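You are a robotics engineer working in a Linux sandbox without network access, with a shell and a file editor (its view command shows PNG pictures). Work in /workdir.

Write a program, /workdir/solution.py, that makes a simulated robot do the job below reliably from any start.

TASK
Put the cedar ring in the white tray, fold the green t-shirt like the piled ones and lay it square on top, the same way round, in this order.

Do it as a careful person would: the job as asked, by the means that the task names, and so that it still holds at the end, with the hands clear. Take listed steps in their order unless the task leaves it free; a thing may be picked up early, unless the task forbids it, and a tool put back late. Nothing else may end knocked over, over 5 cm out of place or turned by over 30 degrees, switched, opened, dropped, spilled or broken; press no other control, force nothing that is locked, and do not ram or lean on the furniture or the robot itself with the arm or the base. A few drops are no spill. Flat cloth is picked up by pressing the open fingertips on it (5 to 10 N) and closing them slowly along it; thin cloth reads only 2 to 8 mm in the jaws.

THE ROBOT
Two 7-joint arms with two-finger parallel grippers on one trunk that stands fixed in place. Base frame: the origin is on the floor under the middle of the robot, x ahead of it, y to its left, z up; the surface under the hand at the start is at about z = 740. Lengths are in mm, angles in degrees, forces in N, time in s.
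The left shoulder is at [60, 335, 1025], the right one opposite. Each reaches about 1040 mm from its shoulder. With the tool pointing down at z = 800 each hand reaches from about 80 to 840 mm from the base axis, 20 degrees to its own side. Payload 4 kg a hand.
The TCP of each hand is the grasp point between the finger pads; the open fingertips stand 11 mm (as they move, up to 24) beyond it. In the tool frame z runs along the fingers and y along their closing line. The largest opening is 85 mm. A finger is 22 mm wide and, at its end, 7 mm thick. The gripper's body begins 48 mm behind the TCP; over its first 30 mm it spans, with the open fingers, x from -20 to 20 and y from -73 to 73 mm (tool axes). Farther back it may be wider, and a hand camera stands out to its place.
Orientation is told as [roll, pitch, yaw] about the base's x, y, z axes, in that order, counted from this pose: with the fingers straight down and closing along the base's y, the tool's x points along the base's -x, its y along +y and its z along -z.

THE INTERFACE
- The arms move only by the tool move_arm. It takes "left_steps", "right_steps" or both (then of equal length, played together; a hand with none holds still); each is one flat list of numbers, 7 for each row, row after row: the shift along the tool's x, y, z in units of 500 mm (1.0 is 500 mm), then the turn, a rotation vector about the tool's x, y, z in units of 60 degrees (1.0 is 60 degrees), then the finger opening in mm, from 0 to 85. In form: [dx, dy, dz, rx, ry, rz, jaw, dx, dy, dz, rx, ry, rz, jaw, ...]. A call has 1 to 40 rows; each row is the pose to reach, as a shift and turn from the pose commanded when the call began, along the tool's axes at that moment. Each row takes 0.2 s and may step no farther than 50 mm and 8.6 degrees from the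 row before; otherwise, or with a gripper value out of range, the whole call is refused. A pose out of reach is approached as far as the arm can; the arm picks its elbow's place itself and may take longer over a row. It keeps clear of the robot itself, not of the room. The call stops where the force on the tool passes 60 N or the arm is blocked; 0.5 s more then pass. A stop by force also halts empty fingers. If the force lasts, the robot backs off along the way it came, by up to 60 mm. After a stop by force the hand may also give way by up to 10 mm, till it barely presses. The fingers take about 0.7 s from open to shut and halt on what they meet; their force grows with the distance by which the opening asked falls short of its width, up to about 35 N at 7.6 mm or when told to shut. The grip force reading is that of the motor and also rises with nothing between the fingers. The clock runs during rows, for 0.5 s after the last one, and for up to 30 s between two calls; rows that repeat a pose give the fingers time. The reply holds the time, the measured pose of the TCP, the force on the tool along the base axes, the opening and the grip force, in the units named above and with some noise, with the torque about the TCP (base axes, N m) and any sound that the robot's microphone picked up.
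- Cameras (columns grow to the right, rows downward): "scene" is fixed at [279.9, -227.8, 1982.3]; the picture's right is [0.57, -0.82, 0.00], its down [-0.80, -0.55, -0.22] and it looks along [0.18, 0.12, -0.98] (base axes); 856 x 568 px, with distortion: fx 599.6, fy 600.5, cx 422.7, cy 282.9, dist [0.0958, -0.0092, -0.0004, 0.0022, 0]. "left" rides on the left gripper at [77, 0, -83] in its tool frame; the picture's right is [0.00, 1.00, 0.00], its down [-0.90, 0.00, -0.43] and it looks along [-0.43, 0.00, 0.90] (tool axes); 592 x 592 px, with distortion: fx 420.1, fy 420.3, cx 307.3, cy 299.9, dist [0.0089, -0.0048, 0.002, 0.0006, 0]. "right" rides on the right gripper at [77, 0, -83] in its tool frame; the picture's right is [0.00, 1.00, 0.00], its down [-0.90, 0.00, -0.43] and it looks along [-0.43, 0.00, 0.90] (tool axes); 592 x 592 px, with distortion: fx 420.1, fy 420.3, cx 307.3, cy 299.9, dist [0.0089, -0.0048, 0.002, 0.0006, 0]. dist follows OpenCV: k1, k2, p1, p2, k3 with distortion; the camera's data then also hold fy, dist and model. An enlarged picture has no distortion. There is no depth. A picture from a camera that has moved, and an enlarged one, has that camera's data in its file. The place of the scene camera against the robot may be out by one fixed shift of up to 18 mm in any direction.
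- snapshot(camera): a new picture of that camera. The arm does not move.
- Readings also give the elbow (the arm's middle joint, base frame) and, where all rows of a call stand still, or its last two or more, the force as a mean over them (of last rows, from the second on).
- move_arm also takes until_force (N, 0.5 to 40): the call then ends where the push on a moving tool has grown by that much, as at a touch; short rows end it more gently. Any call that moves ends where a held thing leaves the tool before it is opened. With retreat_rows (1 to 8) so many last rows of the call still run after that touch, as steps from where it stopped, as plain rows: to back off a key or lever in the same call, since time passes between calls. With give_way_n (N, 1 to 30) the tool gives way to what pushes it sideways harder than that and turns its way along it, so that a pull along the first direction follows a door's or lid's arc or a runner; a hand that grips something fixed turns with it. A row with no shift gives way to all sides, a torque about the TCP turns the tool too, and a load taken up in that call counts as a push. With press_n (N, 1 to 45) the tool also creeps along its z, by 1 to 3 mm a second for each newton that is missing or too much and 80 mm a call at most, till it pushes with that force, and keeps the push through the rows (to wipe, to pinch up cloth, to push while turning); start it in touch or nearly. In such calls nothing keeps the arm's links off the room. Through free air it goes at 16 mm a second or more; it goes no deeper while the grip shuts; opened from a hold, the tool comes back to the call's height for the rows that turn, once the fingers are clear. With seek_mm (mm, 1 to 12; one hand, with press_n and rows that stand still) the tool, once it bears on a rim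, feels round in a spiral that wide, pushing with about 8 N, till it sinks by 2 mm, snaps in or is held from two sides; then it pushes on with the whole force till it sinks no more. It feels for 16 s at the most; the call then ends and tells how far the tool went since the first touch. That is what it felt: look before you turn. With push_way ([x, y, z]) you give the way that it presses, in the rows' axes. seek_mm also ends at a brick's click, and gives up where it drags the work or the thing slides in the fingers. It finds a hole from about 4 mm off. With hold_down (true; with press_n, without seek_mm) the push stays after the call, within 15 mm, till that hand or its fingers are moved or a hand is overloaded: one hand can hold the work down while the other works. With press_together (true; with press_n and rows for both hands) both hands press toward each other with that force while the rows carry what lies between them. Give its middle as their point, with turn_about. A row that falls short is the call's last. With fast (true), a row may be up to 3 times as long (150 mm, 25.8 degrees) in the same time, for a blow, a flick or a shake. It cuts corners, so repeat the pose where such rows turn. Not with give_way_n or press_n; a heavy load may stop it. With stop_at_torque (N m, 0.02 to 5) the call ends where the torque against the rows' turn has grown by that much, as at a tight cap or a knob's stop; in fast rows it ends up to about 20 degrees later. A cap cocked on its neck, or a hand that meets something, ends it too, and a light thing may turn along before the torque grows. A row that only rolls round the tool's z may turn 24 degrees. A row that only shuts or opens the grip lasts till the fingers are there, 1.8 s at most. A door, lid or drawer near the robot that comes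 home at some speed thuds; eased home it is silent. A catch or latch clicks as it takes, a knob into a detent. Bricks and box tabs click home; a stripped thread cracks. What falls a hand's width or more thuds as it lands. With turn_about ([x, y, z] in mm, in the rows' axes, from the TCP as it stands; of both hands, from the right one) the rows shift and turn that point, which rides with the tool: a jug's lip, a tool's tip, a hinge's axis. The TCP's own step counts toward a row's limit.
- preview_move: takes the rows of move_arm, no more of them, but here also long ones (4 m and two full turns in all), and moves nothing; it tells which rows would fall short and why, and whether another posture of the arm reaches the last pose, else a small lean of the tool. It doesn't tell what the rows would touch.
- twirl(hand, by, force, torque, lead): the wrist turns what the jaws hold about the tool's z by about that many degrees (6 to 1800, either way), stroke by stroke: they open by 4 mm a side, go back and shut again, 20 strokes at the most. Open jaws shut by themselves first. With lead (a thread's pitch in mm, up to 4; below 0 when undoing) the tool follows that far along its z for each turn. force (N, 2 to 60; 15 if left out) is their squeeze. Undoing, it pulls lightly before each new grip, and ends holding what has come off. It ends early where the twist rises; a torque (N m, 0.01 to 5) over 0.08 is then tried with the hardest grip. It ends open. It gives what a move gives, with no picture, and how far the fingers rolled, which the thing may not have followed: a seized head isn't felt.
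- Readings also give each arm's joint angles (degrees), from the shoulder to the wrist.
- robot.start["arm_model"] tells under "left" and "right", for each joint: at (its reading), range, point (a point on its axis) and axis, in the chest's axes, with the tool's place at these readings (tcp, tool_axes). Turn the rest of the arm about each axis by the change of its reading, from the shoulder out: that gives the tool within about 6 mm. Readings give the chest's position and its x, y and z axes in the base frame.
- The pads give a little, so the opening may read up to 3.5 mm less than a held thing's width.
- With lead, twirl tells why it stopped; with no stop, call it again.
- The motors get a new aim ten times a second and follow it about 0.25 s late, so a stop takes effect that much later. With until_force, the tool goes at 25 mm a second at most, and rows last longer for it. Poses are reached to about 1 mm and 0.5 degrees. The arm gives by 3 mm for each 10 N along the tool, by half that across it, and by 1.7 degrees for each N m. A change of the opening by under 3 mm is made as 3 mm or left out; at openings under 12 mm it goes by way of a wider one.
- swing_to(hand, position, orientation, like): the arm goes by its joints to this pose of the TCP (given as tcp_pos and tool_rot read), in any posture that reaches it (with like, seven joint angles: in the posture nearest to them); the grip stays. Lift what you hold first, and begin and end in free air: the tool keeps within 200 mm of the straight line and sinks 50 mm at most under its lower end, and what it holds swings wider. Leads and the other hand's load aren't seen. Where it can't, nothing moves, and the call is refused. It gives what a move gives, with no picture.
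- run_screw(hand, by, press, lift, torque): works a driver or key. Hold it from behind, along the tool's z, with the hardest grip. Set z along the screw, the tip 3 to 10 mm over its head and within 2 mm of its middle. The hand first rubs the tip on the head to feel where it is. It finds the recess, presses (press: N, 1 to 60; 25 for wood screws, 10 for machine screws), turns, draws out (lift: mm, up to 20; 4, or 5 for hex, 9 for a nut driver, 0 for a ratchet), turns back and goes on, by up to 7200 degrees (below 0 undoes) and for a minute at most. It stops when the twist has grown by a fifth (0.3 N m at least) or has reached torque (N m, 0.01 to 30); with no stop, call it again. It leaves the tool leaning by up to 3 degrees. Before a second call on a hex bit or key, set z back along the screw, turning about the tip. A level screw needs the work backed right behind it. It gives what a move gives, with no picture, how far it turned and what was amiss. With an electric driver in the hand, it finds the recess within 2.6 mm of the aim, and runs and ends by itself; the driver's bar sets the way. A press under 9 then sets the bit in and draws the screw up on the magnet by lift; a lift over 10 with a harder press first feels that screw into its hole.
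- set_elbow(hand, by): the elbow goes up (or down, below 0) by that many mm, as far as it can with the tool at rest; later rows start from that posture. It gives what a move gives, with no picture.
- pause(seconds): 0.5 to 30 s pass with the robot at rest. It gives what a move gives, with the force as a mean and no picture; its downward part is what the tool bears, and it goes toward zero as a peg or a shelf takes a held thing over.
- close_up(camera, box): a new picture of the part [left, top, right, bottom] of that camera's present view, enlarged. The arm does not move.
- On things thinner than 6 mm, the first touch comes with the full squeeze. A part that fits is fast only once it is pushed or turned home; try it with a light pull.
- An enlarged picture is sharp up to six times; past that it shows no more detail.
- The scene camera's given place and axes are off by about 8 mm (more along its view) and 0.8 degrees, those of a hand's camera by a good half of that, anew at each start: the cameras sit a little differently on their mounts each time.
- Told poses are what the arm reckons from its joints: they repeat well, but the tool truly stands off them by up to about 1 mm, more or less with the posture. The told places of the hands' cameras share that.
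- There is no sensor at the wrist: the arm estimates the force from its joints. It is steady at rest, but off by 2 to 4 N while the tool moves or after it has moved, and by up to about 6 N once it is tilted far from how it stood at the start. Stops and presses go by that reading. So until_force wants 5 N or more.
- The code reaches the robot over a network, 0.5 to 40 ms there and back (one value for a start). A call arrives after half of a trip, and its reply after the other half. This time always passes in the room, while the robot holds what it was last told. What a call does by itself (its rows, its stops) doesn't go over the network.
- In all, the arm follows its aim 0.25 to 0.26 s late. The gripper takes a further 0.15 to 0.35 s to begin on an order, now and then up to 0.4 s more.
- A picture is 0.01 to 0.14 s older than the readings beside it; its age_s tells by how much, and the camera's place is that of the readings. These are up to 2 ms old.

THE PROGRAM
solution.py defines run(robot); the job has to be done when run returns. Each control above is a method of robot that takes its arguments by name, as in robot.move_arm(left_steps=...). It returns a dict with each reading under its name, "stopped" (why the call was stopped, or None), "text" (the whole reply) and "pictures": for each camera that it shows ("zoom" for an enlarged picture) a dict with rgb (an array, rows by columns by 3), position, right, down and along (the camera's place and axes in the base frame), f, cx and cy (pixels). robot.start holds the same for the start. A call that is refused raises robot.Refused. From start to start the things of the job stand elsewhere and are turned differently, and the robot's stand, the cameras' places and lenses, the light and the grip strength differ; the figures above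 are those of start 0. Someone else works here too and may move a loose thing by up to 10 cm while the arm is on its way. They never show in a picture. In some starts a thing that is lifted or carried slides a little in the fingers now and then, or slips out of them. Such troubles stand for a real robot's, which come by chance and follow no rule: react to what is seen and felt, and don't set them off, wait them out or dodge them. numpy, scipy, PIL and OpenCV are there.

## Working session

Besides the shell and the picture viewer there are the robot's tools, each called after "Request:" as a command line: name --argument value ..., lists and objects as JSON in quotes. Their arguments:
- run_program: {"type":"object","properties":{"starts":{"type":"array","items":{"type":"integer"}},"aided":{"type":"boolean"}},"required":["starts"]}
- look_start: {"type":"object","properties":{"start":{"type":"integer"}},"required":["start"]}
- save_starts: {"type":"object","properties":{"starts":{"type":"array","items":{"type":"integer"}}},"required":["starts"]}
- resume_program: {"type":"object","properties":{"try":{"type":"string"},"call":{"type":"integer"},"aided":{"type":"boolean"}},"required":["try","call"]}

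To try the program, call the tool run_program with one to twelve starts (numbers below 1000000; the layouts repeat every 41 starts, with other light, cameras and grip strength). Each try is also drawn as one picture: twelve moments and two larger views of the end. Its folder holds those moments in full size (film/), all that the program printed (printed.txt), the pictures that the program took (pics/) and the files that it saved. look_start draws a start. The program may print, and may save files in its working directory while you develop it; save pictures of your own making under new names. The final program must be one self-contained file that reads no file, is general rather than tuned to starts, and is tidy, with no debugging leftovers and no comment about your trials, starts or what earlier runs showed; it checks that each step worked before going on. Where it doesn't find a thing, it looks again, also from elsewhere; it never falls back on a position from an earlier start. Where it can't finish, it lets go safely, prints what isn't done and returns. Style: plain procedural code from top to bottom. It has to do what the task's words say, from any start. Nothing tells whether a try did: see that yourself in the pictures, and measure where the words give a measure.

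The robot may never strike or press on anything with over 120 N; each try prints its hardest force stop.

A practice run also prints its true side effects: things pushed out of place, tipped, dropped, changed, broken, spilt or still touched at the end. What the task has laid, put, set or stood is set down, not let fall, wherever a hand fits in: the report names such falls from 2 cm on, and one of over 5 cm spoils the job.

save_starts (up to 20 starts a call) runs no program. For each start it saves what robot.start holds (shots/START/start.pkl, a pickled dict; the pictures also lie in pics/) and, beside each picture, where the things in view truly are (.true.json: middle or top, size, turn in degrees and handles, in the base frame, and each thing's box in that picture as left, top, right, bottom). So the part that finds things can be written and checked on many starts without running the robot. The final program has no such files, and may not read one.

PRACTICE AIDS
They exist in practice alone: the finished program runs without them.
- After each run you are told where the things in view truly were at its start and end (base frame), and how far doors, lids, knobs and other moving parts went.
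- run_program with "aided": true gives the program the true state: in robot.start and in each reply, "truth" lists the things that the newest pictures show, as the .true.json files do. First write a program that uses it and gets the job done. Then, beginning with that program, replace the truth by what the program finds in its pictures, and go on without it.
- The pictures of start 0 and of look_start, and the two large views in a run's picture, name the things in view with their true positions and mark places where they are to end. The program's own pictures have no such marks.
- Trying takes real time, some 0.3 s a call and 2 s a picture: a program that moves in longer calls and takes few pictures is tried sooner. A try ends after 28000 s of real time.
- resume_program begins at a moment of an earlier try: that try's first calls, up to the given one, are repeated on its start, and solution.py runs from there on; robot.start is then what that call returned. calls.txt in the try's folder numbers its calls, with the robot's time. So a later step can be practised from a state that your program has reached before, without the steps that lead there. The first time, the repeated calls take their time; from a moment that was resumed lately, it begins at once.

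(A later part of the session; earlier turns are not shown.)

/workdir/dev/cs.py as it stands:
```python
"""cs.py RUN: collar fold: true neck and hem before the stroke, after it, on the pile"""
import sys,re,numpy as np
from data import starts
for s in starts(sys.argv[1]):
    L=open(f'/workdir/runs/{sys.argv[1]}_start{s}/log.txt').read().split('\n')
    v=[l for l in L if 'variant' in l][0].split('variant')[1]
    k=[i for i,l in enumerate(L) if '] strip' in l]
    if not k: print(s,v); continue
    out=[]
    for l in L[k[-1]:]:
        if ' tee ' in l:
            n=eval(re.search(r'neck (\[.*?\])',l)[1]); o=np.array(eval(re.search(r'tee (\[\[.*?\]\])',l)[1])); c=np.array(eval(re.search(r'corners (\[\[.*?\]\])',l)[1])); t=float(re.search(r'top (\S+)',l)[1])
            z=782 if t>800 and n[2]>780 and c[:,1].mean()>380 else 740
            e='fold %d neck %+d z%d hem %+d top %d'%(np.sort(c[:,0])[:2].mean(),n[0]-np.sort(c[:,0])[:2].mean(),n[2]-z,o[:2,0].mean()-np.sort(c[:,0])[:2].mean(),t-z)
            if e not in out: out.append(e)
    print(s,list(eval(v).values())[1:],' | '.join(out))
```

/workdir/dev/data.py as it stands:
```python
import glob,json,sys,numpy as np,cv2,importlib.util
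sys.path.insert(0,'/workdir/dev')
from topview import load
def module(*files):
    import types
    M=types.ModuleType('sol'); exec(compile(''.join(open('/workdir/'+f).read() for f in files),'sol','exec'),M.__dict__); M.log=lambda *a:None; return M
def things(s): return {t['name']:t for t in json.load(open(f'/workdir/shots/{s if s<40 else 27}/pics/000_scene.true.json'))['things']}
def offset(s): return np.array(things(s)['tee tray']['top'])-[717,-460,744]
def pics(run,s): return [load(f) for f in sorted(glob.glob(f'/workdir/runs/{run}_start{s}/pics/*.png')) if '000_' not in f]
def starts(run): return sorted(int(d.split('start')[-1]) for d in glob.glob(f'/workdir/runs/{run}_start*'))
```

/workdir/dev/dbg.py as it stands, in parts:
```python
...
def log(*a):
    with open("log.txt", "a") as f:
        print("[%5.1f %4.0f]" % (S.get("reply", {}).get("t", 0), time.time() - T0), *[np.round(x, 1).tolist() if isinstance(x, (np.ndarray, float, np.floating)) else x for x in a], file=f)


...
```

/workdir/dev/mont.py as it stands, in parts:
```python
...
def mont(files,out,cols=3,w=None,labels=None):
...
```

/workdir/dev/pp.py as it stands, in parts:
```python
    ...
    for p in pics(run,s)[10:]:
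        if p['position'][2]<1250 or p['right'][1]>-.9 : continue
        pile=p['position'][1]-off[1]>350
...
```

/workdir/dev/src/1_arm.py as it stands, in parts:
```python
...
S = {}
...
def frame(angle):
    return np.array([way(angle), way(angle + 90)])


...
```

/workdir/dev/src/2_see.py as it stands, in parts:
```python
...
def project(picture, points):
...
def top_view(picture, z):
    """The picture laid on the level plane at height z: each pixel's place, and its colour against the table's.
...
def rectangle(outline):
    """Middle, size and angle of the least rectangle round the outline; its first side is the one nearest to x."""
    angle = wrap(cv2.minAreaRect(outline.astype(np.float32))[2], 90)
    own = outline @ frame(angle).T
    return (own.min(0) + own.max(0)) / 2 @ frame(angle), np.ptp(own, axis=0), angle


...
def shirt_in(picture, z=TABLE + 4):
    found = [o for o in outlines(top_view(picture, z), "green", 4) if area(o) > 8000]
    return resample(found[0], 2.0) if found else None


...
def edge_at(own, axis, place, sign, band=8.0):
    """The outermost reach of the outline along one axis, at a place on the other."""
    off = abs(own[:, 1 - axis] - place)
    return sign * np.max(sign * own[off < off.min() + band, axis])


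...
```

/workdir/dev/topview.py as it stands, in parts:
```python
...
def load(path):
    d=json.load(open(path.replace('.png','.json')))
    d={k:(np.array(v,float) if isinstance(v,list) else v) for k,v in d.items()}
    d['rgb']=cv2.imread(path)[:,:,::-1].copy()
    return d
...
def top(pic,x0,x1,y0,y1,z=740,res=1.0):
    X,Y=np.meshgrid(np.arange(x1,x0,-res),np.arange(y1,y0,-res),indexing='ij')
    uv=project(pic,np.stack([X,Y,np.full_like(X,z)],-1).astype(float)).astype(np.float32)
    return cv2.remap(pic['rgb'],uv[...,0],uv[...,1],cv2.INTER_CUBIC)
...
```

Request:
run_program --starts '[13,23,6,7,14,9,2,3,11,4,8,0]' --aided true

```text
start 13: the program ran to its end; ended at 278 s after 108 calls; force stops 0; side effects: none; picture: runs/031_start13/film.png
truly, at the start (base frame, mm): cedar ring middle [485.0, 455.0, 790.0], turned -81.0 degrees; tee tray top [717.0, -460.0, 744.0], turned -90.0 degrees; green t-shirt middle [568.0, 4.0, 772.0], its own corners (two of the hem, then the upper outer ends) [[489.0, 0.0, 741.0], [561.0, 9.0, 741.0], [617.0, -94.0, 741.0], [513.0, 81.0, 741.0]], the middle of its top edge [652.0, -18.0, 745.0], 20% lying open; folded orange t-shirt middle [486.0, 460.0, 771.0], turned -89.0 degrees; folded red t-shirt middle [485.0, 452.0, 750.0], turned -91.0 degrees; blue shorts middle [721.0, 430.0, 775.0], its own corners (two of the hem, then the upper outer ends) [[672.0, 446.0, 745.0], [714.0, 330.0, 745.0], [755.0, 379.0, 745.0], [752.0, 423.0, 745.0]], the middle of its top edge [815.0, 459.0, 749.0], 26% lying open; tub middle [717.0, 430.0, 777.0], turned -90.0 degrees
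truly, at the end (base frame, mm): cedar ring middle [700.0, -469.0, 752.0], turned -75.0 degrees; tee tray top [717.0, -460.0, 744.0], turned -90.0 degrees; green t-shirt middle [475.0, 461.0, 797.0], its own corners (two of the hem, then the upper outer ends) [[555.0, 481.0, 793.0], [550.0, 423.0, 791.0], [468.0, 476.0, 787.0], [513.0, 478.0, 790.0]], the middle of its top edge [589.0, 460.0, 783.0], 26% lying open; cedar block middle [445.0, -485.0, 779.0], turned -73.0 degrees; brush middle [520.0, -485.0, 784.0], turned -88.0 degrees; folded grey shorts middle [486.0, -482.0, 763.0], turned -89.0 degrees; folded black shorts middle [473.0, -492.0, 747.0], turned -91.0 degrees

start 23: the program ran to its end; ended at 280 s after 109 calls; force stops 0; side effects: none; picture: runs/031_start23/film.png
truly, at the start (base frame, mm): cedar ring middle [535.0, 555.0, 790.0], turned -81.0 degrees; tee tray top [767.0, -360.0, 744.0], turned -90.0 degrees; green t-shirt middle [618.0, 104.0, 772.0], its own corners (two of the hem, then the upper outer ends) [[539.0, 99.0, 741.0], [611.0, 108.0, 741.0], [667.0, 6.0, 741.0], [563.0, 181.0, 741.0]], the middle of its top edge [702.0, 82.0, 745.0], 20% lying open; folded orange t-shirt middle [536.0, 560.0, 771.0], turned -89.0 degrees; cedar block middle [495.0, -385.0, 779.0], turned -73.0 degrees; folded red t-shirt middle [535.0, 552.0, 750.0], turned -91.0 degrees; folded grey shorts middle [536.0, -382.0, 763.0], turned -89.0 degrees; brush middle [570.0, -385.0, 784.0], turned -88.0 degrees; folded black shorts middle [523.0, -392.0, 747.0], turned -91.0 degrees
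truly, at the end (base frame, mm): cedar ring middle [742.0, -363.0, 752.0], turned -74.0 degrees; tee tray top [767.0, -360.0, 744.0], turned -90.0 degrees; green t-shirt middle [519.0, 559.0, 797.0], its own corners (two of the hem, then the upper outer ends) [[597.0, 573.0, 786.0], [597.0, 535.0, 794.0], [536.0, 589.0, 809.0], [552.0, 556.0, 786.0]], the middle of its top edge [640.0, 560.0, 784.0], 25% lying open; cedar block middle [495.0, -385.0, 779.0], turned -73.0 degrees; brush middle [570.0, -385.0, 784.0], turned -88.0 degrees; folded grey shorts middle [536.0, -382.0, 763.0], turned -89.0 degrees; folded black shorts middle [523.0, -392.0, 747.0], turned -91.0 degrees
Setback: stopped in row 22 (left hand): the held thing left the tool; the commanded pose is now the measured one

start 6: the program ran to its end; ended at 279 s after 109 calls; force stops 0; side effects: none; picture: runs/031_start6/film.png
truly, at the start (base frame, mm): cedar ring middle [435.0, 405.0, 790.0], turned -81.0 degrees; tee tray top [667.0, -510.0, 744.0], turned -90.0 degrees; green t-shirt middle [518.0, -46.0, 772.0], its own corners (two of the hem, then the upper outer ends) [[439.0, -51.0, 741.0], [511.0, -42.0, 741.0], [567.0, -144.0, 741.0], [463.0, 31.0, 741.0]], the middle of its top edge [602.0, -68.0, 745.0], 20% lying open; folded orange t-shirt middle [436.0, 410.0, 771.0], turned -89.0 degrees; folded red t-shirt middle [435.0, 402.0, 750.0], turned -91.0 degrees; cedar block middle [395.0, -535.0, 779.0], turned -73.0 degrees; blue shorts middle [671.0, 379.0, 775.0], its own corners (two of the hem, then the upper outer ends) [[622.0, 396.0, 745.0], [664.0, 280.0, 745.0], [705.0, 328.0, 745.0], [702.0, 373.0, 745.0]], the middle of its top edge [765.0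, 409.0, 749.0], 26% lying open; brush middle [470.0, -535.0, 784.0], turned -88.0 degrees
truly, at the end (base frame, mm): cedar ring middle [642.0, -518.0, 752.0], turned -77.0 degrees; tee tray top [667.0, -510.0, 744.0], turned -90.0 degrees; green t-shirt middle [423.0, 420.0, 796.0], its own corners (two of the hem, then the upper outer ends) [[495.0, 440.0, 788.0], [501.0, 396.0, 791.0], [448.0, 450.0, 802.0], [443.0, 500.0, 801.0]], the middle of its top edge [545.0, 402.0, 783.0], 27% lying open; cedar block middle [395.0, -535.0, 779.0], turned -73.0 degrees; brush middle [470.0, -535.0, 784.0], turned -88.0 degrees; folded grey shorts middle [436.0, -532.0, 763.0], turned -89.0 degrees; folded black shorts middle [423.0, -542.0, 747.0], turned -91.0 degrees; white tray middle [667.0, -510.0, 765.0], turned -90.0 degrees

start 7: the program ran to its end; ended at 272 s after 109 calls; force stops 0; side effects: none; picture: runs/031_start7/film.png
truly, at the start (base frame, mm): cedar ring middle [435.0, 605.0, 790.0], turned -81.0 degrees; tee tray top [667.0, -310.0, 744.0], turned -90.0 degrees; green t-shirt middle [512.0, 136.0, 772.0], its own corners (two of the hem, then the upper outer ends) [[591.0, 140.0, 741.0], [519.0, 131.0, 741.0], [463.0, 234.0, 741.0], [567.0, 59.0, 741.0]], the middle of its top edge [428.0, 158.0, 745.0], 20% lying open
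truly, at the end (base frame, mm): cedar ring middle [649.0, -310.0, 752.0], turned -77.0 degrees; tee tray top [667.0, -310.0, 744.0], turned -90.0 degrees; green t-shirt middle [428.0, 613.0, 797.0], its own corners (two of the hem, then the upper outer ends) [[515.0, 628.0, 787.0], [518.0, 585.0, 791.0], [456.0, 634.0, 796.0], [442.0, 585.0, 792.0]], the middle of its top edge [544.0, 610.0, 795.0], 26% lying open; cedar block middle [395.0, -335.0, 779.0], turned -73.0 degrees; brush middle [470.0, -335.0, 784.0], turned -88.0 degrees; folded grey shorts middle [436.0, -332.0, 763.0], turned -89.0 degrees; folded black shorts middle [423.0, -342.0, 747.0], turned -91.0 degrees; white tray middle [667.0, -310.0, 765.0], turned -90.0 degrees

start 14: the program ran to its end; ended at 276 s after 107 calls; force stops 0; side effects: none; picture: runs/031_start14/film.png
truly, at the start (base frame, mm): cedar ring middle [535.0, 455.0, 790.0], turned -81.0 degrees; tee tray top [767.0, -460.0, 744.0], turned -90.0 degrees; green t-shirt middle [612.0, -14.0, 772.0], its own corners (two of the hem, then the upper outer ends) [[691.0, -10.0, 741.0], [619.0, -19.0, 741.0], [563.0, 84.0, 741.0], [667.0, -91.0, 741.0]], the middle of its top edge [528.0, 8.0, 745.0], 20% lying open; folded orange t-shirt middle [536.0, 460.0, 771.0], turned -89.0 degrees; cedar block middle [495.0, -485.0, 779.0], turned -73.0 degrees; folded red t-shirt middle [535.0, 452.0, 750.0], turned -91.0 degrees; folded grey shorts middle [536.0, -482.0, 763.0], turned -89.0 degrees
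truly, at the end (base frame, mm): cedar ring middle [748.0, -449.0, 752.0], turned -75.0 degrees; tee tray top [767.0, -460.0, 744.0], turned -90.0 degrees; green t-shirt middle [527.0, 461.0, 795.0], its own corners (two of the hem, then the upper outer ends) [[610.0, 474.0, 796.0], [617.0, 421.0, 789.0], [552.0, 489.0, 801.0], [573.0, 447.0, 786.0]], the middle of its top edge [638.0, 459.0, 796.0], 25% lying open; cedar block middle [495.0, -485.0, 779.0], turned -73.0 degrees; folded grey shorts middle [536.0, -482.0, 763.0], turned -89.0 degrees; brush middle [570.0, -485.0, 784.0], turned -88.0 degrees; folded black shorts middle [523.0, -492.0, 747.0], turned -91.0 degrees

start 9: the program ran to its end; ended at 257 s after 107 calls; force stops 0; side effects: none; picture: runs/031_start9/film.png
truly, at the start (base frame, mm): cedar ring middle [535.0, 505.0, 790.0], turned -81.0 degrees; tee tray top [767.0, -410.0, 744.0], turned -90.0 degrees; green t-shirt middle [612.0, 36.0, 772.0], its own corners (two of the hem, then the upper outer ends) [[691.0, 40.0, 741.0], [619.0, 31.0, 741.0], [563.0, 134.0, 741.0], [667.0, -41.0, 741.0]], the middle of its top edge [528.0, 58.0, 745.0], 20% lying open; brush middle [570.0, -435.0, 784.0], turned -88.0 degrees; cedar block middle [495.0, -435.0, 779.0], turned -73.0 degrees; folded grey shorts middle [536.0, -432.0, 763.0], turned -89.0 degrees; folded black shorts middle [523.0, -442.0, 747.0], turned -91.0 degrees
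truly, at the end (base frame, mm): cedar ring middle [748.0, -412.0, 752.0], turned -75.0 degrees; tee tray top [767.0, -410.0, 744.0], turned -90.0 degrees; green t-shirt middle [523.0, 508.0, 798.0], its own corners (two of the hem, then the upper outer ends) [[594.0, 540.0, 785.0], [593.0, 499.0, 792.0], [529.0, 523.0, 796.0], [566.0, 515.0, 798.0]], the middle of its top edge [632.0, 498.0, 785.0], 25% lying open; cedar block middle [495.0, -435.0, 779.0], turned -73.0 degrees; brush middle [570.0, -435.0, 784.0], turned -88.0 degrees; folded grey shorts middle [536.0, -432.0, 763.0], turned -89.0 degrees; folded black shorts middle [523.0, -442.0, 747.0], turned -91.0 degrees

start 2: the program ran to its end; ended at 328 s after 129 calls; force stops 0; side effects: none; picture: runs/031_start2/film.png
truly, at the start (base frame, mm): cedar ring middle [435.0, 455.0, 790.0], turned -81.0 degrees; tee tray top [667.0, -460.0, 744.0], turned -90.0 degrees; green t-shirt middle [518.0, 4.0, 772.0], its own corners (two of the hem, then the upper outer ends) [[439.0, -1.0, 741.0], [511.0, 8.0, 741.0], [567.0, -94.0, 741.0], [463.0, 81.0, 741.0]], the middle of its top edge [602.0, -18.0, 745.0], 20% lying open; folded orange t-shirt middle [436.0, 460.0, 771.0], turned -89.0 degrees; folded red t-shirt middle [435.0, 452.0, 750.0], turned -91.0 degrees
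truly, at the end (base frame, mm): cedar ring middle [650.0, -460.0, 752.0], turned -76.0 degrees; tee tray top [667.0, -460.0, 744.0], turned -90.0 degrees; green t-shirt middle [422.0, 457.0, 796.0], its own corners (two of the hem, then the upper outer ends) [[514.0, 478.0, 789.0], [523.0, 429.0, 790.0], [420.0, 487.0, 804.0], [475.0, 430.0, 790.0]], the middle of its top edge [529.0, 437.0, 791.0], 25% lying open; cedar block middle [395.0, -485.0, 779.0], turned -73.0 degrees; brush middle [470.0, -485.0, 784.0], turned -88.0 degrees; folded grey shorts middle [436.0, -482.0, 763.0], turned -89.0 degrees; folded black shorts middle [423.0, -492.0, 747.0], turned -91.0 degrees; white tray middle [667.0, -460.0, 765.0], turned -90.0 degrees
Setback: stopped in row 10 (left hand): the held thing left the tool; the commanded pose is now the measured one
Setback: stopped in row 8 (right hand): the held thing left the tool; the commanded pose is now the measured one

start 3: the program ran to its end; ended at 323 s after 121 calls; force stops 0; side effects: none; picture: runs/031_start3/film.png
truly, at the start (base frame, mm): cedar ring middle [385.0, 555.0, 790.0], turned -81.0 degrees; tee tray top [617.0, -360.0, 744.0], turned -90.0 degrees; green t-shirt middle [468.0, 104.0, 772.0], its own corners (two of the hem, then the upper outer ends) [[389.0, 100.0, 741.0], [461.0, 109.0, 741.0], [517.0, 6.0, 741.0], [413.0, 181.0, 741.0]], the middle of its top edge [552.0, 82.0, 745.0], 20% lying open; blue shorts middle [621.0, 530.0, 775.0], its own corners (two of the hem, then the upper outer ends) [[572.0, 546.0, 745.0], [614.0, 430.0, 745.0], [655.0, 478.0, 745.0], [652.0, 523.0, 745.0]], the middle of its top edge [715.0, 559.0, 749.0], 26% lying open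; folded orange t-shirt middle [386.0, 560.0, 771.0], turned -89.0 degrees; tub middle [617.0, 530.0, 777.0], turned -90.0 degrees; folded red t-shirt middle [385.0, 552.0, 750.0], turned -91.0 degrees; box leaflet middle [829.0, 345.0, 873.0], turned -90.0 degrees
truly, at the end (base frame, mm): cedar ring middle [595.0, -356.0, 752.0], turned -75.0 degrees; tee tray top [617.0, -360.0, 744.0], turned -90.0 degrees; green t-shirt middle [376.0, 567.0, 796.0], its own corners (two of the hem, then the upper outer ends) [[471.0, 597.0, 786.0], [473.0, 535.0, 796.0], [389.0, 592.0, 799.0], [396.0, 547.0, 791.0]], the middle of its top edge [483.0, 550.0, 788.0], 26% lying open; brush middle [420.0, -385.0, 784.0], turned -88.0 degrees; cedar block middle [345.0, -385.0, 779.0], turned -73.0 degrees; folded grey shorts middle [386.0, -382.0, 763.0], turned -89.0 degrees; folded black shorts middle [373.0, -392.0, 747.0], turned -91.0 degrees; white tray middle [617.0, -360.0, 765.0], turned -90.0 degrees

start 11: the program ran to its end; ended at 300 s after 125 calls; force stops 0; side effects: none; picture: runs/031_start11/film.png
truly, at the start (base frame, mm): cedar ring middle [435.0, 505.0, 790.0], turned -81.0 degrees; tee tray top [667.0, -410.0, 744.0], turned -90.0 degrees; green t-shirt middle [518.0, 54.0, 772.0], its own corners (two of the hem, then the upper outer ends) [[439.0, 49.0, 741.0], [511.0, 58.0, 741.0], [567.0, -44.0, 741.0], [463.0, 131.0, 741.0]], the middle of its top edge [602.0, 32.0, 745.0], 20% lying open; brush middle [470.0, -435.0, 784.0], turned -88.0 degrees; cedar block middle [395.0, -435.0, 779.0], turned -73.0 degrees; folded grey shorts middle [436.0, -432.0, 763.0], turned -89.0 degrees; folded black shorts middle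 [423.0, -442.0, 747.0], turned -91.0 degrees
truly, at the end (base frame, mm): cedar ring middle [645.0, -410.0, 752.0], turned -75.0 degrees; tee tray top [667.0, -410.0, 744.0], turned -90.0 degrees; green t-shirt middle [419.0, 509.0, 795.0], its own corners (two of the hem, then the upper outer ends) [[488.0, 523.0, 788.0], [495.0, 484.0, 791.0], [424.0, 540.0, 803.0], [483.0, 479.0, 792.0]], the middle of its top edge [543.0, 505.0, 783.0], 27% lying open; cedar block middle [395.0, -435.0, 779.0], turned -73.0 degrees; brush middle [470.0, -435.0, 784.0], turned -88.0 degrees; folded grey shorts middle [436.0, -432.0, 763.0], turned -89.0 degrees; folded black shorts middle [423.0, -442.0, 747.0], turned -91.0 degrees; white tray middle [667.0, -410.0, 765.0], turned -90.0 degrees
Setback: stopped in row 10 (right hand): the held thing left the tool; the commanded pose is now the measured one

start 4: the program ran to its end; ended at 299 s after 115 calls; force stops 0; side effects: none; picture: runs/031_start4/film.png
truly, at the start (base frame, mm): cedar ring middle [385.0, 605.0, 790.0], turned -81.0 degrees; tee tray top [617.0, -310.0, 744.0], turned -90.0 degrees; green t-shirt middle [468.0, 154.0, 772.0], its own corners (two of the hem, then the upper outer ends) [[389.0, 150.0, 741.0], [461.0, 159.0, 741.0], [517.0, 56.0, 741.0], [413.0, 231.0, 741.0]], the middle of its top edge [552.0, 132.0, 745.0], 20% lying open; folded orange t-shirt middle [386.0, 610.0, 771.0], turned -89.0 degrees; blue shorts middle [621.0, 580.0, 775.0], its own corners (two of the hem, then the upper outer ends) [[572.0, 596.0, 745.0], [614.0, 480.0, 745.0], [655.0, 528.0, 745.0], [652.0, 573.0, 745.0]], the middle of its top edge [715.0, 609.0, 749.0], 26%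 lying open; folded red t-shirt middle [385.0, 602.0, 750.0], turned -91.0 degrees; tub middle [617.0, 580.0, 777.0], turned -90.0 degrees; box leaflet middle [829.0, 395.0, 873.0], turned -90.0 degrees; brush middle [420.0, -335.0, 784.0], turned -88.0 degrees; cedar block middle [345.0, -335.0, 779.0], turned -73.0 degrees
truly, at the end (base frame, mm): cedar ring middle [598.0, -304.0, 752.0], turned -73.0 degrees; tee tray top [617.0, -310.0, 744.0], turned -90.0 degrees; green t-shirt middle [368.0, 609.0, 795.0], its own corners (two of the hem, then the upper outer ends) [[454.0, 619.0, 788.0], [456.0, 583.0, 790.0], [378.0, 642.0, 803.0], [363.0, 596.0, 786.0]], the middle of its top edge [481.0, 612.0, 783.0], 25% lying open; brush middle [420.0, -335.0, 784.0], turned -88.0 degrees; cedar block middle [345.0, -335.0, 779.0], turned -73.0 degrees; folded grey shorts middle [386.0, -332.0, 763.0], turned -89.0 degrees; folded black shorts middle [373.0, -342.0, 747.0], turned -91.0 degrees; white tray middle [617.0, -310.0, 765.0], turned -90.0 degrees
Setback: stopped in row 23 (left hand): the held thing left the tool; the commanded pose is now the measured one

start 8: the program ran to its end; ended at 290 s after 110 calls; force stops 0; side effects: none; picture: runs/031_start8/film.png
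truly, at the start (base frame, mm): cedar ring middle [535.0, 605.0, 790.0], turned -81.0 degrees; tee tray top [767.0, -310.0, 744.0], turned -90.0 degrees; green t-shirt middle [612.0, 136.0, 772.0], its own corners (two of the hem, then the upper outer ends) [[691.0, 140.0, 741.0], [619.0, 131.0, 741.0], [563.0, 234.0, 741.0], [667.0, 59.0, 741.0]], the middle of its top edge [528.0, 158.0, 745.0], 20% lying open; folded orange t-shirt middle [536.0, 610.0, 771.0], turned -89.0 degrees; folded red t-shirt middle [535.0, 602.0, 750.0], turned -91.0 degrees; cedar block middle [495.0, -335.0, 779.0], turned -73.0 degrees; brush middle [570.0, -335.0, 784.0], turned -88.0 degrees; folded grey shorts middle [536.0, -332.0, 763.0], turned -89.0 degrees; folded black shorts middle [523.0, -342.0, 747.0], turned -91.0 degrees
truly, at the end (base frame, mm): cedar ring middle [747.0, -323.0, 752.0], turned -74.0 degrees; tee tray top [767.0, -310.0, 744.0], turned -90.0 degrees; green t-shirt middle [529.0, 602.0, 795.0], its own corners (two of the hem, then the upper outer ends) [[620.0, 632.0, 787.0], [609.0, 575.0, 791.0], [548.0, 634.0, 797.0], [577.0, 588.0, 788.0]], the middle of its top edge [641.0, 586.0, 783.0], 26% lying open; cedar block middle [495.0, -335.0, 779.0], turned -73.0 degrees; brush middle [570.0, -335.0, 784.0], turned -88.0 degrees; folded grey shorts middle [536.0, -332.0, 763.0], turned -89.0 degrees; folded black shorts middle [523.0, -342.0, 747.0], turned -91.0 degrees

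start 0: the program ran to its end; ended at 261 s after 107 calls; force stops 0; side effects: none; picture: runs/031_start0/film.png
truly, at the start (base frame, mm): cedar ring middle [485.0, 405.0, 790.0], turned -81.0 degrees; tee tray top [717.0, -510.0, 744.0], turned -90.0 degrees; green t-shirt middle [562.0, -64.0, 772.0], its own corners (two of the hem, then the upper outer ends) [[641.0, -60.0, 741.0], [569.0, -69.0, 741.0], [513.0, 34.0, 741.0], [617.0, -141.0, 741.0]], the middle of its top edge [478.0, -42.0, 745.0], 20% lying open; folded orange t-shirt middle [486.0, 410.0, 771.0], turned -89.0 degrees; folded red t-shirt middle [485.0, 402.0, 750.0], turned -91.0 degrees; blue shorts middle [721.0, 379.0, 775.0], its own corners (two of the hem, then the upper outer ends) [[672.0, 396.0, 745.0], [714.0, 280.0, 745.0], [755.0, 328.0, 745.0], [752.0, 373.0, 745.0]], the middle of its top edge [815.0, 409.0, 749.0], 26% lying open; tub middle [717.0, 380.0, 777.0], turned -90.0 degrees; cedar block middle [445.0, -535.0, 779.0], turned -73.0 degrees
truly, at the end (base frame, mm): cedar ring middle [697.0, -508.0, 752.0], turned -76.0 degrees; tee tray top [717.0, -510.0, 744.0], turned -90.0 degrees; green t-shirt middle [472.0, 409.0, 796.0], its own corners (two of the hem, then the upper outer ends) [[554.0, 439.0, 790.0], [562.0, 393.0, 788.0], [494.0, 434.0, 794.0], [519.0, 428.0, 799.0]], the middle of its top edge [578.0, 398.0, 784.0], 25% lying open; cedar block middle [445.0, -535.0, 779.0], turned -73.0 degrees; brush middle [520.0, -535.0, 784.0], turned -88.0 degrees; folded grey shorts middle [486.0, -532.0, 763.0], turned -89.0 degrees; folded black shorts middle [473.0, -542.0, 747.0], turned -91.0 degrees
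```

```bash
cd /workdir/dev; python seq.py 031; python cs.py 031; python res.py 031; sed -i "s/if p\['position'\]\[2\]<1250 or p\['right'\]\[1\]>-.9 : continue/if not 1250<p['position'][2]<1500 or p['right'][1]>-.9: continue/" pp.py; python pp.py 031 13,23,6,7,14,9,2,3,11,4,8,0
```

```text
0 | 18 draw | 21 tips | 16 hem | 7 S1 | 6 S-1 | 3 448x184 COLLAR | 14 224x185 STACK result [-9.3, -5.3] [217.2, 193.8] 0.3 done
2 !row 10 (left hand): held thing left tool !row 8 (right hand): held thing left tool | 18 draw | 20 tips | 18 hem | 7 S1 | 7 S-1 | 6 444x180 COLLAR | 15 217x185 STACK result [-7.3, -6.3] [207.3, 186.4] -0.9 done
3 | 18 draw | 21 tips | 18 tips | 19 hem | 11 S1 | 9 S-1 | 6 434x185 COLLAR | 15 210x193 STACK result [-0.6, 4.3] [210.7, 195.4] -1.5 done
4 !row 23 (left hand): held thing left tool | 18 draw | 20 tips | 16 hem | 8 S1 | 7 S-1 | 6 437x174 COLLAR | 15 227x183 STACK result [-4.2, -1.9] [218.0, 184.3] -2.3 done
6 | 18 draw | 19 tips | 18 hem | 10 S1 | 8 S-1 | 4 432x180 COLLAR | 14 228x186 STACK result [-0.2, 5.6] [224.9, 183.2] -1.0 done
7 | 18 draw | 19 tips | 18 hem | 8 S1 | 5 S-1 | 4 432x181 COLLAR | 14 213x188 STACK result [1.7, 1.7] [215.3, 186.9] -1.5 done
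8 | 18 draw | 21 tips | 17 hem | 9 S1 | 10 S-1 | 5 422x182 COLLAR | 15 212x190 STACK result [2.9, -5.0] [214.8, 183.4] -2.8 done
9 | 18 draw | 21 tips | 18 hem | 6 S1 | 6 S-1 | 4 442x186 COLLAR | 15 218x197 STACK result [-2.5, -1.0] [222.1, 195.6] 2.3 done
11 !row 10 (right hand): held thing left tool | 18 draw | 21 tips | 18 hem | 8 S1 | 7 S-1 | 6 427x182 COLLAR | 14 235x186 STACK result [-3.9, -4.0] [231.1, 187.1] -0.4 done
13 | 18 draw | 21 tips | 18 hem | 7 S1 | 8 S-1 | 5 442x181 COLLAR | 15 216x195 STACK result [0.3, 0.4] [221.5, 192.6] 2.3 done
14 | 18 draw | 20 tips | 18 hem | 8 S1 | 6 S-1 | 5 447x179 COLLAR | 14 218x192 STACK result [1.0, 0.1] [218.2, 187.1] 0.0 done
23 !row 22 (left hand): held thing left tool | 18 draw | 21 tips | 18 hem | 6 S1 | 4 S-1 | 6 447x180 COLLAR | 15 223x186 STACK result [-4.7, 0.5] [224.7, 180.1] 2.2 done
0 [4, 33, 27, 52] fold 593 neck +150 z32 hem +176 top 50 | fold 593 neck +193 z5 hem +176 top 38 | fold 381 neck +197 z2 hem +177 top 43
2 [4, 36, 30, 52] fold 547 neck +155 z30 hem +186 top 50 | fold 547 neck +199 z18 hem +187 top 45 | fold 327 neck +201 z9 hem +191 top 42
3 [4, 36, 30, 52] fold 492 neck +140 z24 hem +184 top 51 | fold 493 neck +194 z20 hem +184 top 41 | fold 285 neck +197 z6 hem +186 top 45
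4 [4, 33, 27, 52] fold 502 neck +159 z29 hem +177 top 48 | fold 502 neck +206 z10 hem +177 top 47 | fold 277 neck +203 z1 hem +177 top 37
6 [4, 33, 27, 44] fold 553 neck +168 z14 hem +166 top 43 | fold 555 neck +218 z3 hem +166 top 44 | fold 329 neck +215 z1 hem +168 top 52
7 [4, 33, 27, 44] fold 553 neck +163 z19 hem +178 top 46 | fold 553 neck +177 z30 hem +178 top 44 | fold 336 neck +207 z13 hem +180 top 50
8 [4, 33, 27, 52] fold 650 neck +148 z30 hem +179 top 43 | fold 651 neck +203 z23 hem +178 top 49 | fold 435 neck +205 z1 hem +179 top 40
9 [4, 36, 30, 52] fold 670 neck +152 z27 hem +167 top 52 | fold 669 neck +165 z23 hem +168 top 48 | fold 437 neck +194 z3 hem +156 top 50
11 [4, 33, 27, 52] fold 546 neck +178 z19 hem +168 top 45 | fold 546 neck +221 z15 hem +168 top 46 | fold 319 neck +223 z1 hem +172 top 42
13 [4, 33, 27, 44] fold 598 neck +182 z28 hem +164 top 47 | fold 598 neck +198 z2 hem +163 top 43 | fold 386 neck +202 z1 hem +166 top 48
14 [4, 36, 30, 52] fold 647 neck +151 z28 hem +175 top 48 | fold 647 neck +167 z34 hem +176 top 42 | fold 438 neck +199 z14 hem +175 top 46
23 [4, 33, 27, 44] fold 652 neck +157 z29 hem +178 top 47 | fold 652 neck +178 z33 hem +178 top 45 | fold 425 neck +214 z2 hem +171 top 42
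031 0 137 size [217. 194.] want [225. 185.] mid [-9. -5.] ang 0 miss [-13.  -1.   5.   9.] fill 0.88 bulge [6. 3. 3. 9.] mark [-49.  -2.] OK
031 2 161 size [207. 186.] want [222. 184.] mid [-7. -6.] ang -1 miss [-15.  -3.   1.   9.] fill 0.90 bulge [4. 1. 3. 7.] mark [-50.   6.] OK
031 3 152 size [211. 195.] want [222. 185.] mid [-1.  4.] ang -1 miss [-8. 11. -5.  3.] fill 0.89 bulge [8. 2. 6. 4.] mark [-53.  -7.] OK
031 4 146 size [217. 184.] want [223. 184.] mid [-4. -2.] ang -2 miss [-5.  2.  2. -1.] fill 0.88 bulge [9. 1. 6. 4.] mark [-49.   8.] OK
031 6 139 size [225. 183.] want [222. 182.] mid [-0.  6.] ang -1 miss [ 1.  7.  2. -5.] fill 0.91 bulge [4. 1. 3. 3.] mark [-40.   2.] OK
031 7 140 size [215. 186.] want [223. 184.] mid [2. 2.] ang -2 miss [-2.  5. -5.  1.] fill 0.90 bulge [8. 2. 5. 2.] mark [-52.  11.] OK
031 8 140 size [214. 183.] want [221. 183.] mid [ 3. -5.] ang -3 miss [-1. -0. -4.  7.] fill 0.91 bulge [4. 1. 5. 1.] mark [-45.  -2.] OK
031 9 137 size [222. 195.] want [226. 187.] mid [-2. -1.] ang 2 miss [-2. -1.  0.  8.] fill 0.86 bulge [12.  3. 12.  1.] mark [-45.  -4.] OK
031 11 157 size [231. 187.] want [224. 185.] mid [-4. -4.] ang -0 miss [-1. -2.  8.  5.] fill 0.90 bulge [6. 1. 4. 4.] mark [-42.   4.] OK
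031 13 138 size [221. 192.] want [224. 186.] mid [0. 0.] ang 2 miss [ 0.  7. -4.  2.] fill 0.87 bulge [7. 2. 5. 4.] mark [-42.  -3.] OK
031 14 137 size [218. 187.] want [225. 185.] mid [1. 0.] ang 0 miss [-2.  1. -4.  1.] fill 0.88 bulge [10.  1.  8.  3.] mark [-48.   9.] OK
031 23 140 size [225. 180.] want [226. 187.] mid [-5.  0.] ang 2 miss [-3. -3.  3. -3.] fill 0.91 bulge [4. 3. 2. 1.] mark [-42.  12.] OK
```

View /workdir/dev/t.png

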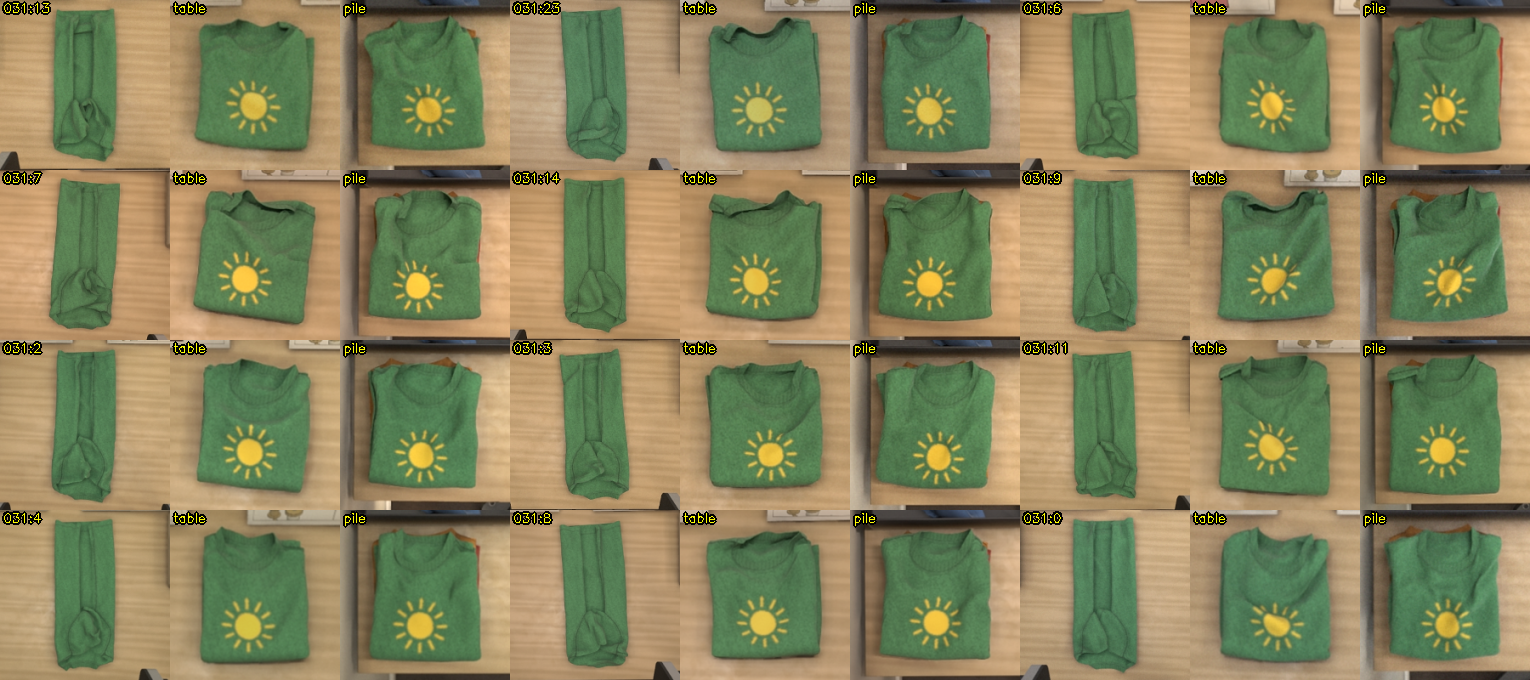

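```bash
cd /workdir/dev
cat > nk.py <<'E'
"""nk.py RUN: final packet with its middle line (white), the true neck (red) and true corners (blue)"""
from data import *
from mont import mont
import re
M=module('dev/src/1_arm.py','dev/src/2_see.py'); ims=[];ls=[]
for run in sys.argv[1].split(','):
  for s in starts(run):
    L=open(f'/workdir/runs/{run}_start{s}/log.txt').read(); M.S.clear()
    F=[f for f in sorted(glob.glob(f'/workdir/runs/{run}_start{s}/pics/*_left.png')) if '000_' not in f]
    M.top_view(dict(load(F[0]),camera='left'),744)
    p=dict(load(F[-1]),camera='left'); e=np.array(eval(re.search(r'error (\[.*?\])',L)[1])); p['position']=p['position']-e@[p['right'],p['down']]
    l=[m for m in L.split('\n') if ' tee ' in m][-1]; neck=np.array(eval(re.search(r'neck (\[.*?\])',l)[1])); C=np.array(eval(re.search(r'corners (\[\[.*?\]\])',l)[1]))
    o=M.shirt_in(p,797); c,size,a=M.rectangle(o); R=M.frame(a)
    t=np.linspace(150,-150,300); G=np.dstack(np.meshgrid(t,t,indexing='ij'))@R+c
    pic=cv2.remap(p['rgb'],*M.project(p,np.dstack([G,np.full((300,300),797)])),cv2.INTER_CUBIC)[...,::-1].astype(np.float32)
    pic=np.clip(pic*135/np.median(pic[70:230,70:230,1]),0,255).astype(np.uint8).copy()
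    px=lambda q:tuple(int(v) for v in (150-R@(q[:2]-c))[::-1])
    cv2.line(pic,(150,0),(150,30),(255,255,255),1); cv2.line(pic,(150,100),(150,130),(255,255,255),1); cv2.circle(pic,px(neck),3,(0,0,255),-1)
    for q in C: cv2.circle(pic,px(q),3,(255,80,0),-1)
    ims.append(pic); ls.append(f'{s} neck %+.0f'%(R[1]@(neck[:2]-c)))
mont(ims,'t.png',6,300,ls)
E
python nk.py 031; python neck.py 031
```

```text
031 0 -0 -3 -3 strip-5 PILE-10 z2 top43 |
031 2 -7 -8 -7 strip-10 PILE-17 z9 top42 |
031 3 -2 -6 -8 strip-10 PILE-14 z6 top45 |
031 4 +6 +10 +5 strip+9 PILE+7 z1 top37 |
031 6 -21 -14 -13 strip-13 PILE-16 z1 top52 |
031 7 -6 -5 -2 strip-3 PILE-3 z13 top50 |
031 8 -15 -14 -11 strip-11 PILE-15 z1 top40 |
031 9 -5 -5 -5 strip-5 PILE-19 z3 top50 |
031 11 -6 -7 -6 strip-8 PILE-2 z1 top42 |
031 13 -9 -17 -13 strip-13 PILE-8 z1 top48 |
031 14 +2 +8 +10 strip+10 PILE-3 z14 top46 |
031 23 -8 -3 +2 strip+6 PILE-7 z2 top42 |
```

View /workdir/dev/t.png

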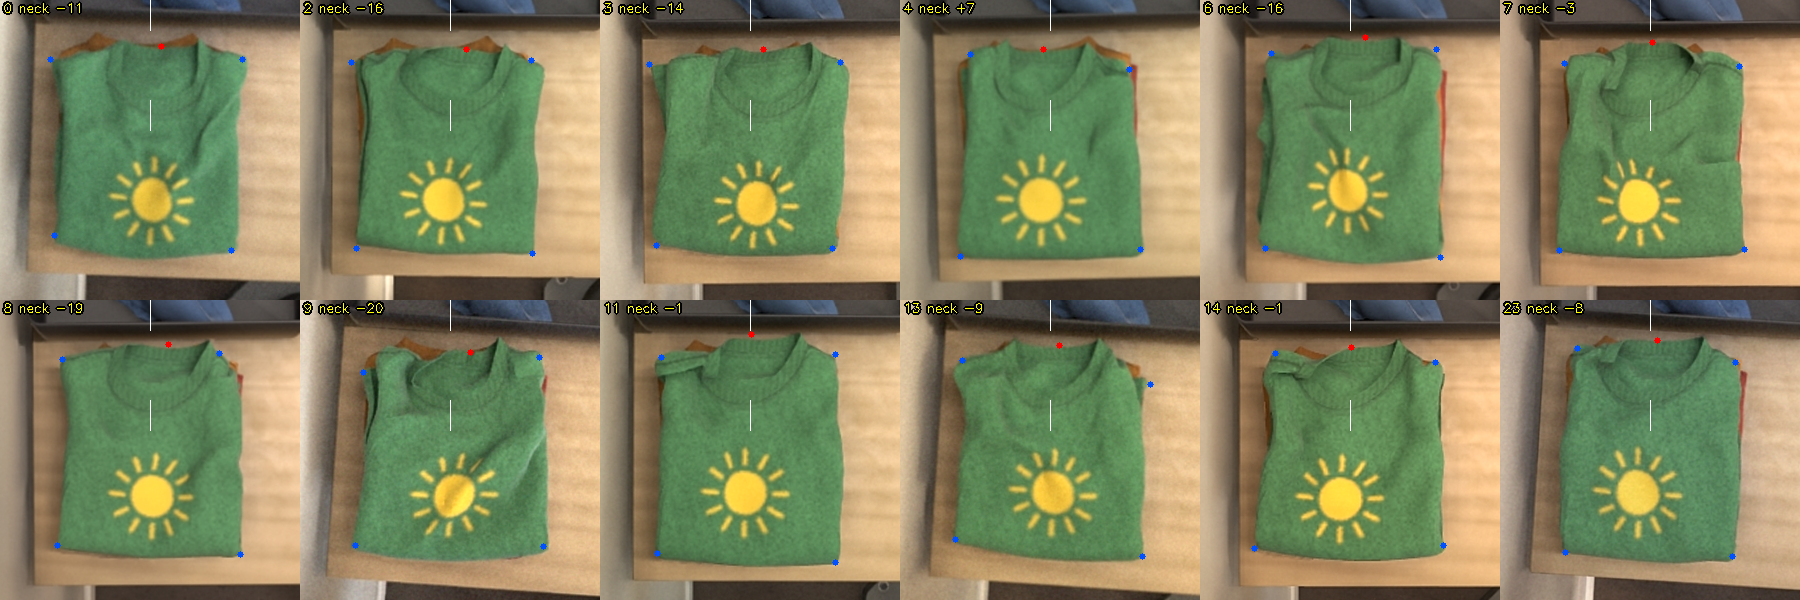

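```bash
cd /workdir/dev; cat > nc.py <<'E'
"""collects the outlines before each side fold with the true neck, in the fitted frame"""
from data import *
import re,pickle
M=module('dev/src/1_arm.py','dev/src/2_see.py'); D=[]
for run in ('025','026','030','031'):
  for s in starts(run):
    T=open(f'/workdir/runs/{run}_start{s}/log.txt').read(); L=T.split('\n'); M.S.clear()
    e=np.array(eval(re.search(r'error (\[.*?\])',T)[1]))
    P=[f for f in sorted(glob.glob(f'/workdir/runs/{run}_start{s}/pics/*_left.png')+glob.glob(f'/workdir/runs/{run}_start{s}/pics/*_right.png')) if '000_' not in f]
    P=[f for f in P if abs(json.load(open(f[:-4]+'.json'))['position'][2]-1160)>6 or json.load(open(f[:-4]+'.json'))['along'][2]>-.99]
    M.top_view(dict(load(P[0]),camera='left'),744)
    for i,l in enumerate(L):
        if '] side' not in l and '] strip' not in l: continue
        pl=[m for m in L[:i] if ' tee ' in m][-1]; n=int(re.search(r'pic (\d+)',pl)[1]); neck=np.array(eval(re.search(r'neck (\[.*?\])',pl)[1]))
        m=re.search(r'seen: misfit (\S+) (\[.*?\]) (\S+)',L[i-1]); o=np.array(eval(m[2])); a=float(m[3])
        p=dict(load(P[n-1]),camera='left'); p['position']=p['position']-e@[p['right'],p['down']]
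        out=M.shirt_in(p)
        if out is None: continue
        D.append(dict(run=run,s=s,kind=l.split('] ')[1][:7],own=(out-o)@M.frame(a).T,neck=M.frame(a)@(neck[:2]-o)))
pickle.dump(D,open('necks.pkl','wb')); print(len(D))
E
python nc.py; cat > ne.py <<'E'
from data import *
import pickle
M=module('dev/src/1_arm.py','dev/src/2_see.py'); D=pickle.load(open('necks.pkl','rb'))
for kind in ('side 1 ','side -1','strip ['):
    E=[d for d in D if d['kind']==kind and abs(d['neck'][1])<40]; y=np.array([d['neck'][1] for d in E]); print(kind,len(E),'mean %.1f sd %.1f'%(y.mean(),y.std()))
    for depth in (8,12,16,20,25,30,40,50,70):
        x=[]
        for d in E:
            o=d['own']; top=o[o[:,0]>o[:,0].max()-depth]; x.append((top[:,1].min()+top[:,1].max())/2)
        x=np.array(x); k=np.polyfit(x,y,1); print('  depth',depth,'raw mean %.1f sd %.1f'%((y-x).mean(),(y-x).std()),'fit',k.round(2),'sd %.1f'%(y-np.polyval(k,x)).std())
    x=np.array([np.mean([M.edge_at(d['own'],1,u,1,3)+M.edge_at(d['own'],1,u,-1,3) for u in (180,200,220)])/2 for d in E]); k=np.polyfit(x,y,1); print('  chest',k.round(2),'sd %.1f'%(y-np.polyval(k,x)).std())
E
python ne.py
```

```text
169
side 1  59 mean 5.1 sd 8.4
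  depth 8 raw mean -10.3 sd 18.2 fit [0.16 2.61] sd 7.8
  depth 12 raw mean -8.2 sd 15.3 fit [0.21 2.35] sd 7.6
  depth 16 raw mean -4.4 sd 12.3 fit [0.28 2.48] sd 7.5
  depth 20 raw mean -1.5 sd 12.0 fit [0.27 3.35] sd 7.7
  depth 25 raw mean 2.1 sd 10.7 fit [0.31 4.21] sd 7.7
  depth 30 raw mean 4.9 sd 9.7 fit [0.37 5.06] sd 7.6
  depth 40 raw mean 8.4 sd 8.9 fit [0.43 6.55] sd 7.6
  depth 50 raw mean 9.0 sd 9.5 fit [0.32 6.37] sd 8.1
  depth 70 raw mean 4.5 sd 13.0 fit [0.03 5.12] sd 8.4
  chest [1.94 3.83] sd 7.6
side -1 56 mean 5.6 sd 8.1
  depth 8 raw mean -21.9 sd 18.5 fit [0.14 1.91] sd 7.7
  depth 12 raw mean -11.7 sd 12.9 fit [0.26 1.08] sd 7.2
  depth 16 raw mean -7.1 sd 12.7 fit [0.25 2.44] sd 7.4
  depth 20 raw mean -1.5 sd 13.4 fit [0.18 4.35] sd 7.8
  depth 25 raw mean 6.1 sd 13.8 fit [0.09 5.68] sd 8.1
  depth 30 raw mean 13.6 sd 14.0 fit [0.03 5.9 ] sd 8.1
  depth 40 raw mean 28.2 sd 12.3 fit [0.01 5.86] sd 8.1
  depth 50 raw mean 40.4 sd 11.4 fit [-0.01  5.32] sd 8.1
  depth 70 raw mean 56.6 sd 11.3 fit [-0.07  2.27] sd 8.1
  chest [ 1.46 51.67] sd 7.7
strip [ 54 mean 2.4 sd 6.2
  depth 8 raw mean -15.6 sd 15.2 fit [ 0.15 -0.3 ] sd 5.7
  depth 12 raw mean -9.9 sd 11.2 fit [ 0.24 -0.55] sd 5.3
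  depth 16 raw mean -6.6 sd 9.4 fit [0.27 0.01] sd 5.5
  depth 20 raw mean -3.3 sd 8.6 fit [0.24 1.04] sd 5.8
  depth 25 raw mean -0.5 sd 8.9 fit [0.11 2.11] sd 6.1
  depth 30 raw mean 1.5 sd 8.3 fit [0.01 2.41] sd 6.2
  depth 40 raw mean 2.9 sd 7.5 fit [-0.2   2.32] sd 6.1
  depth 50 raw mean 3.4 sd 7.2 fit [-0.3   2.14] sd 6.1
  depth 70 raw mean 3.6 sd 7.1 fit [-0.48  1.85] sd 6.1
  chest [-0.93  3.58] sd 6.0
```

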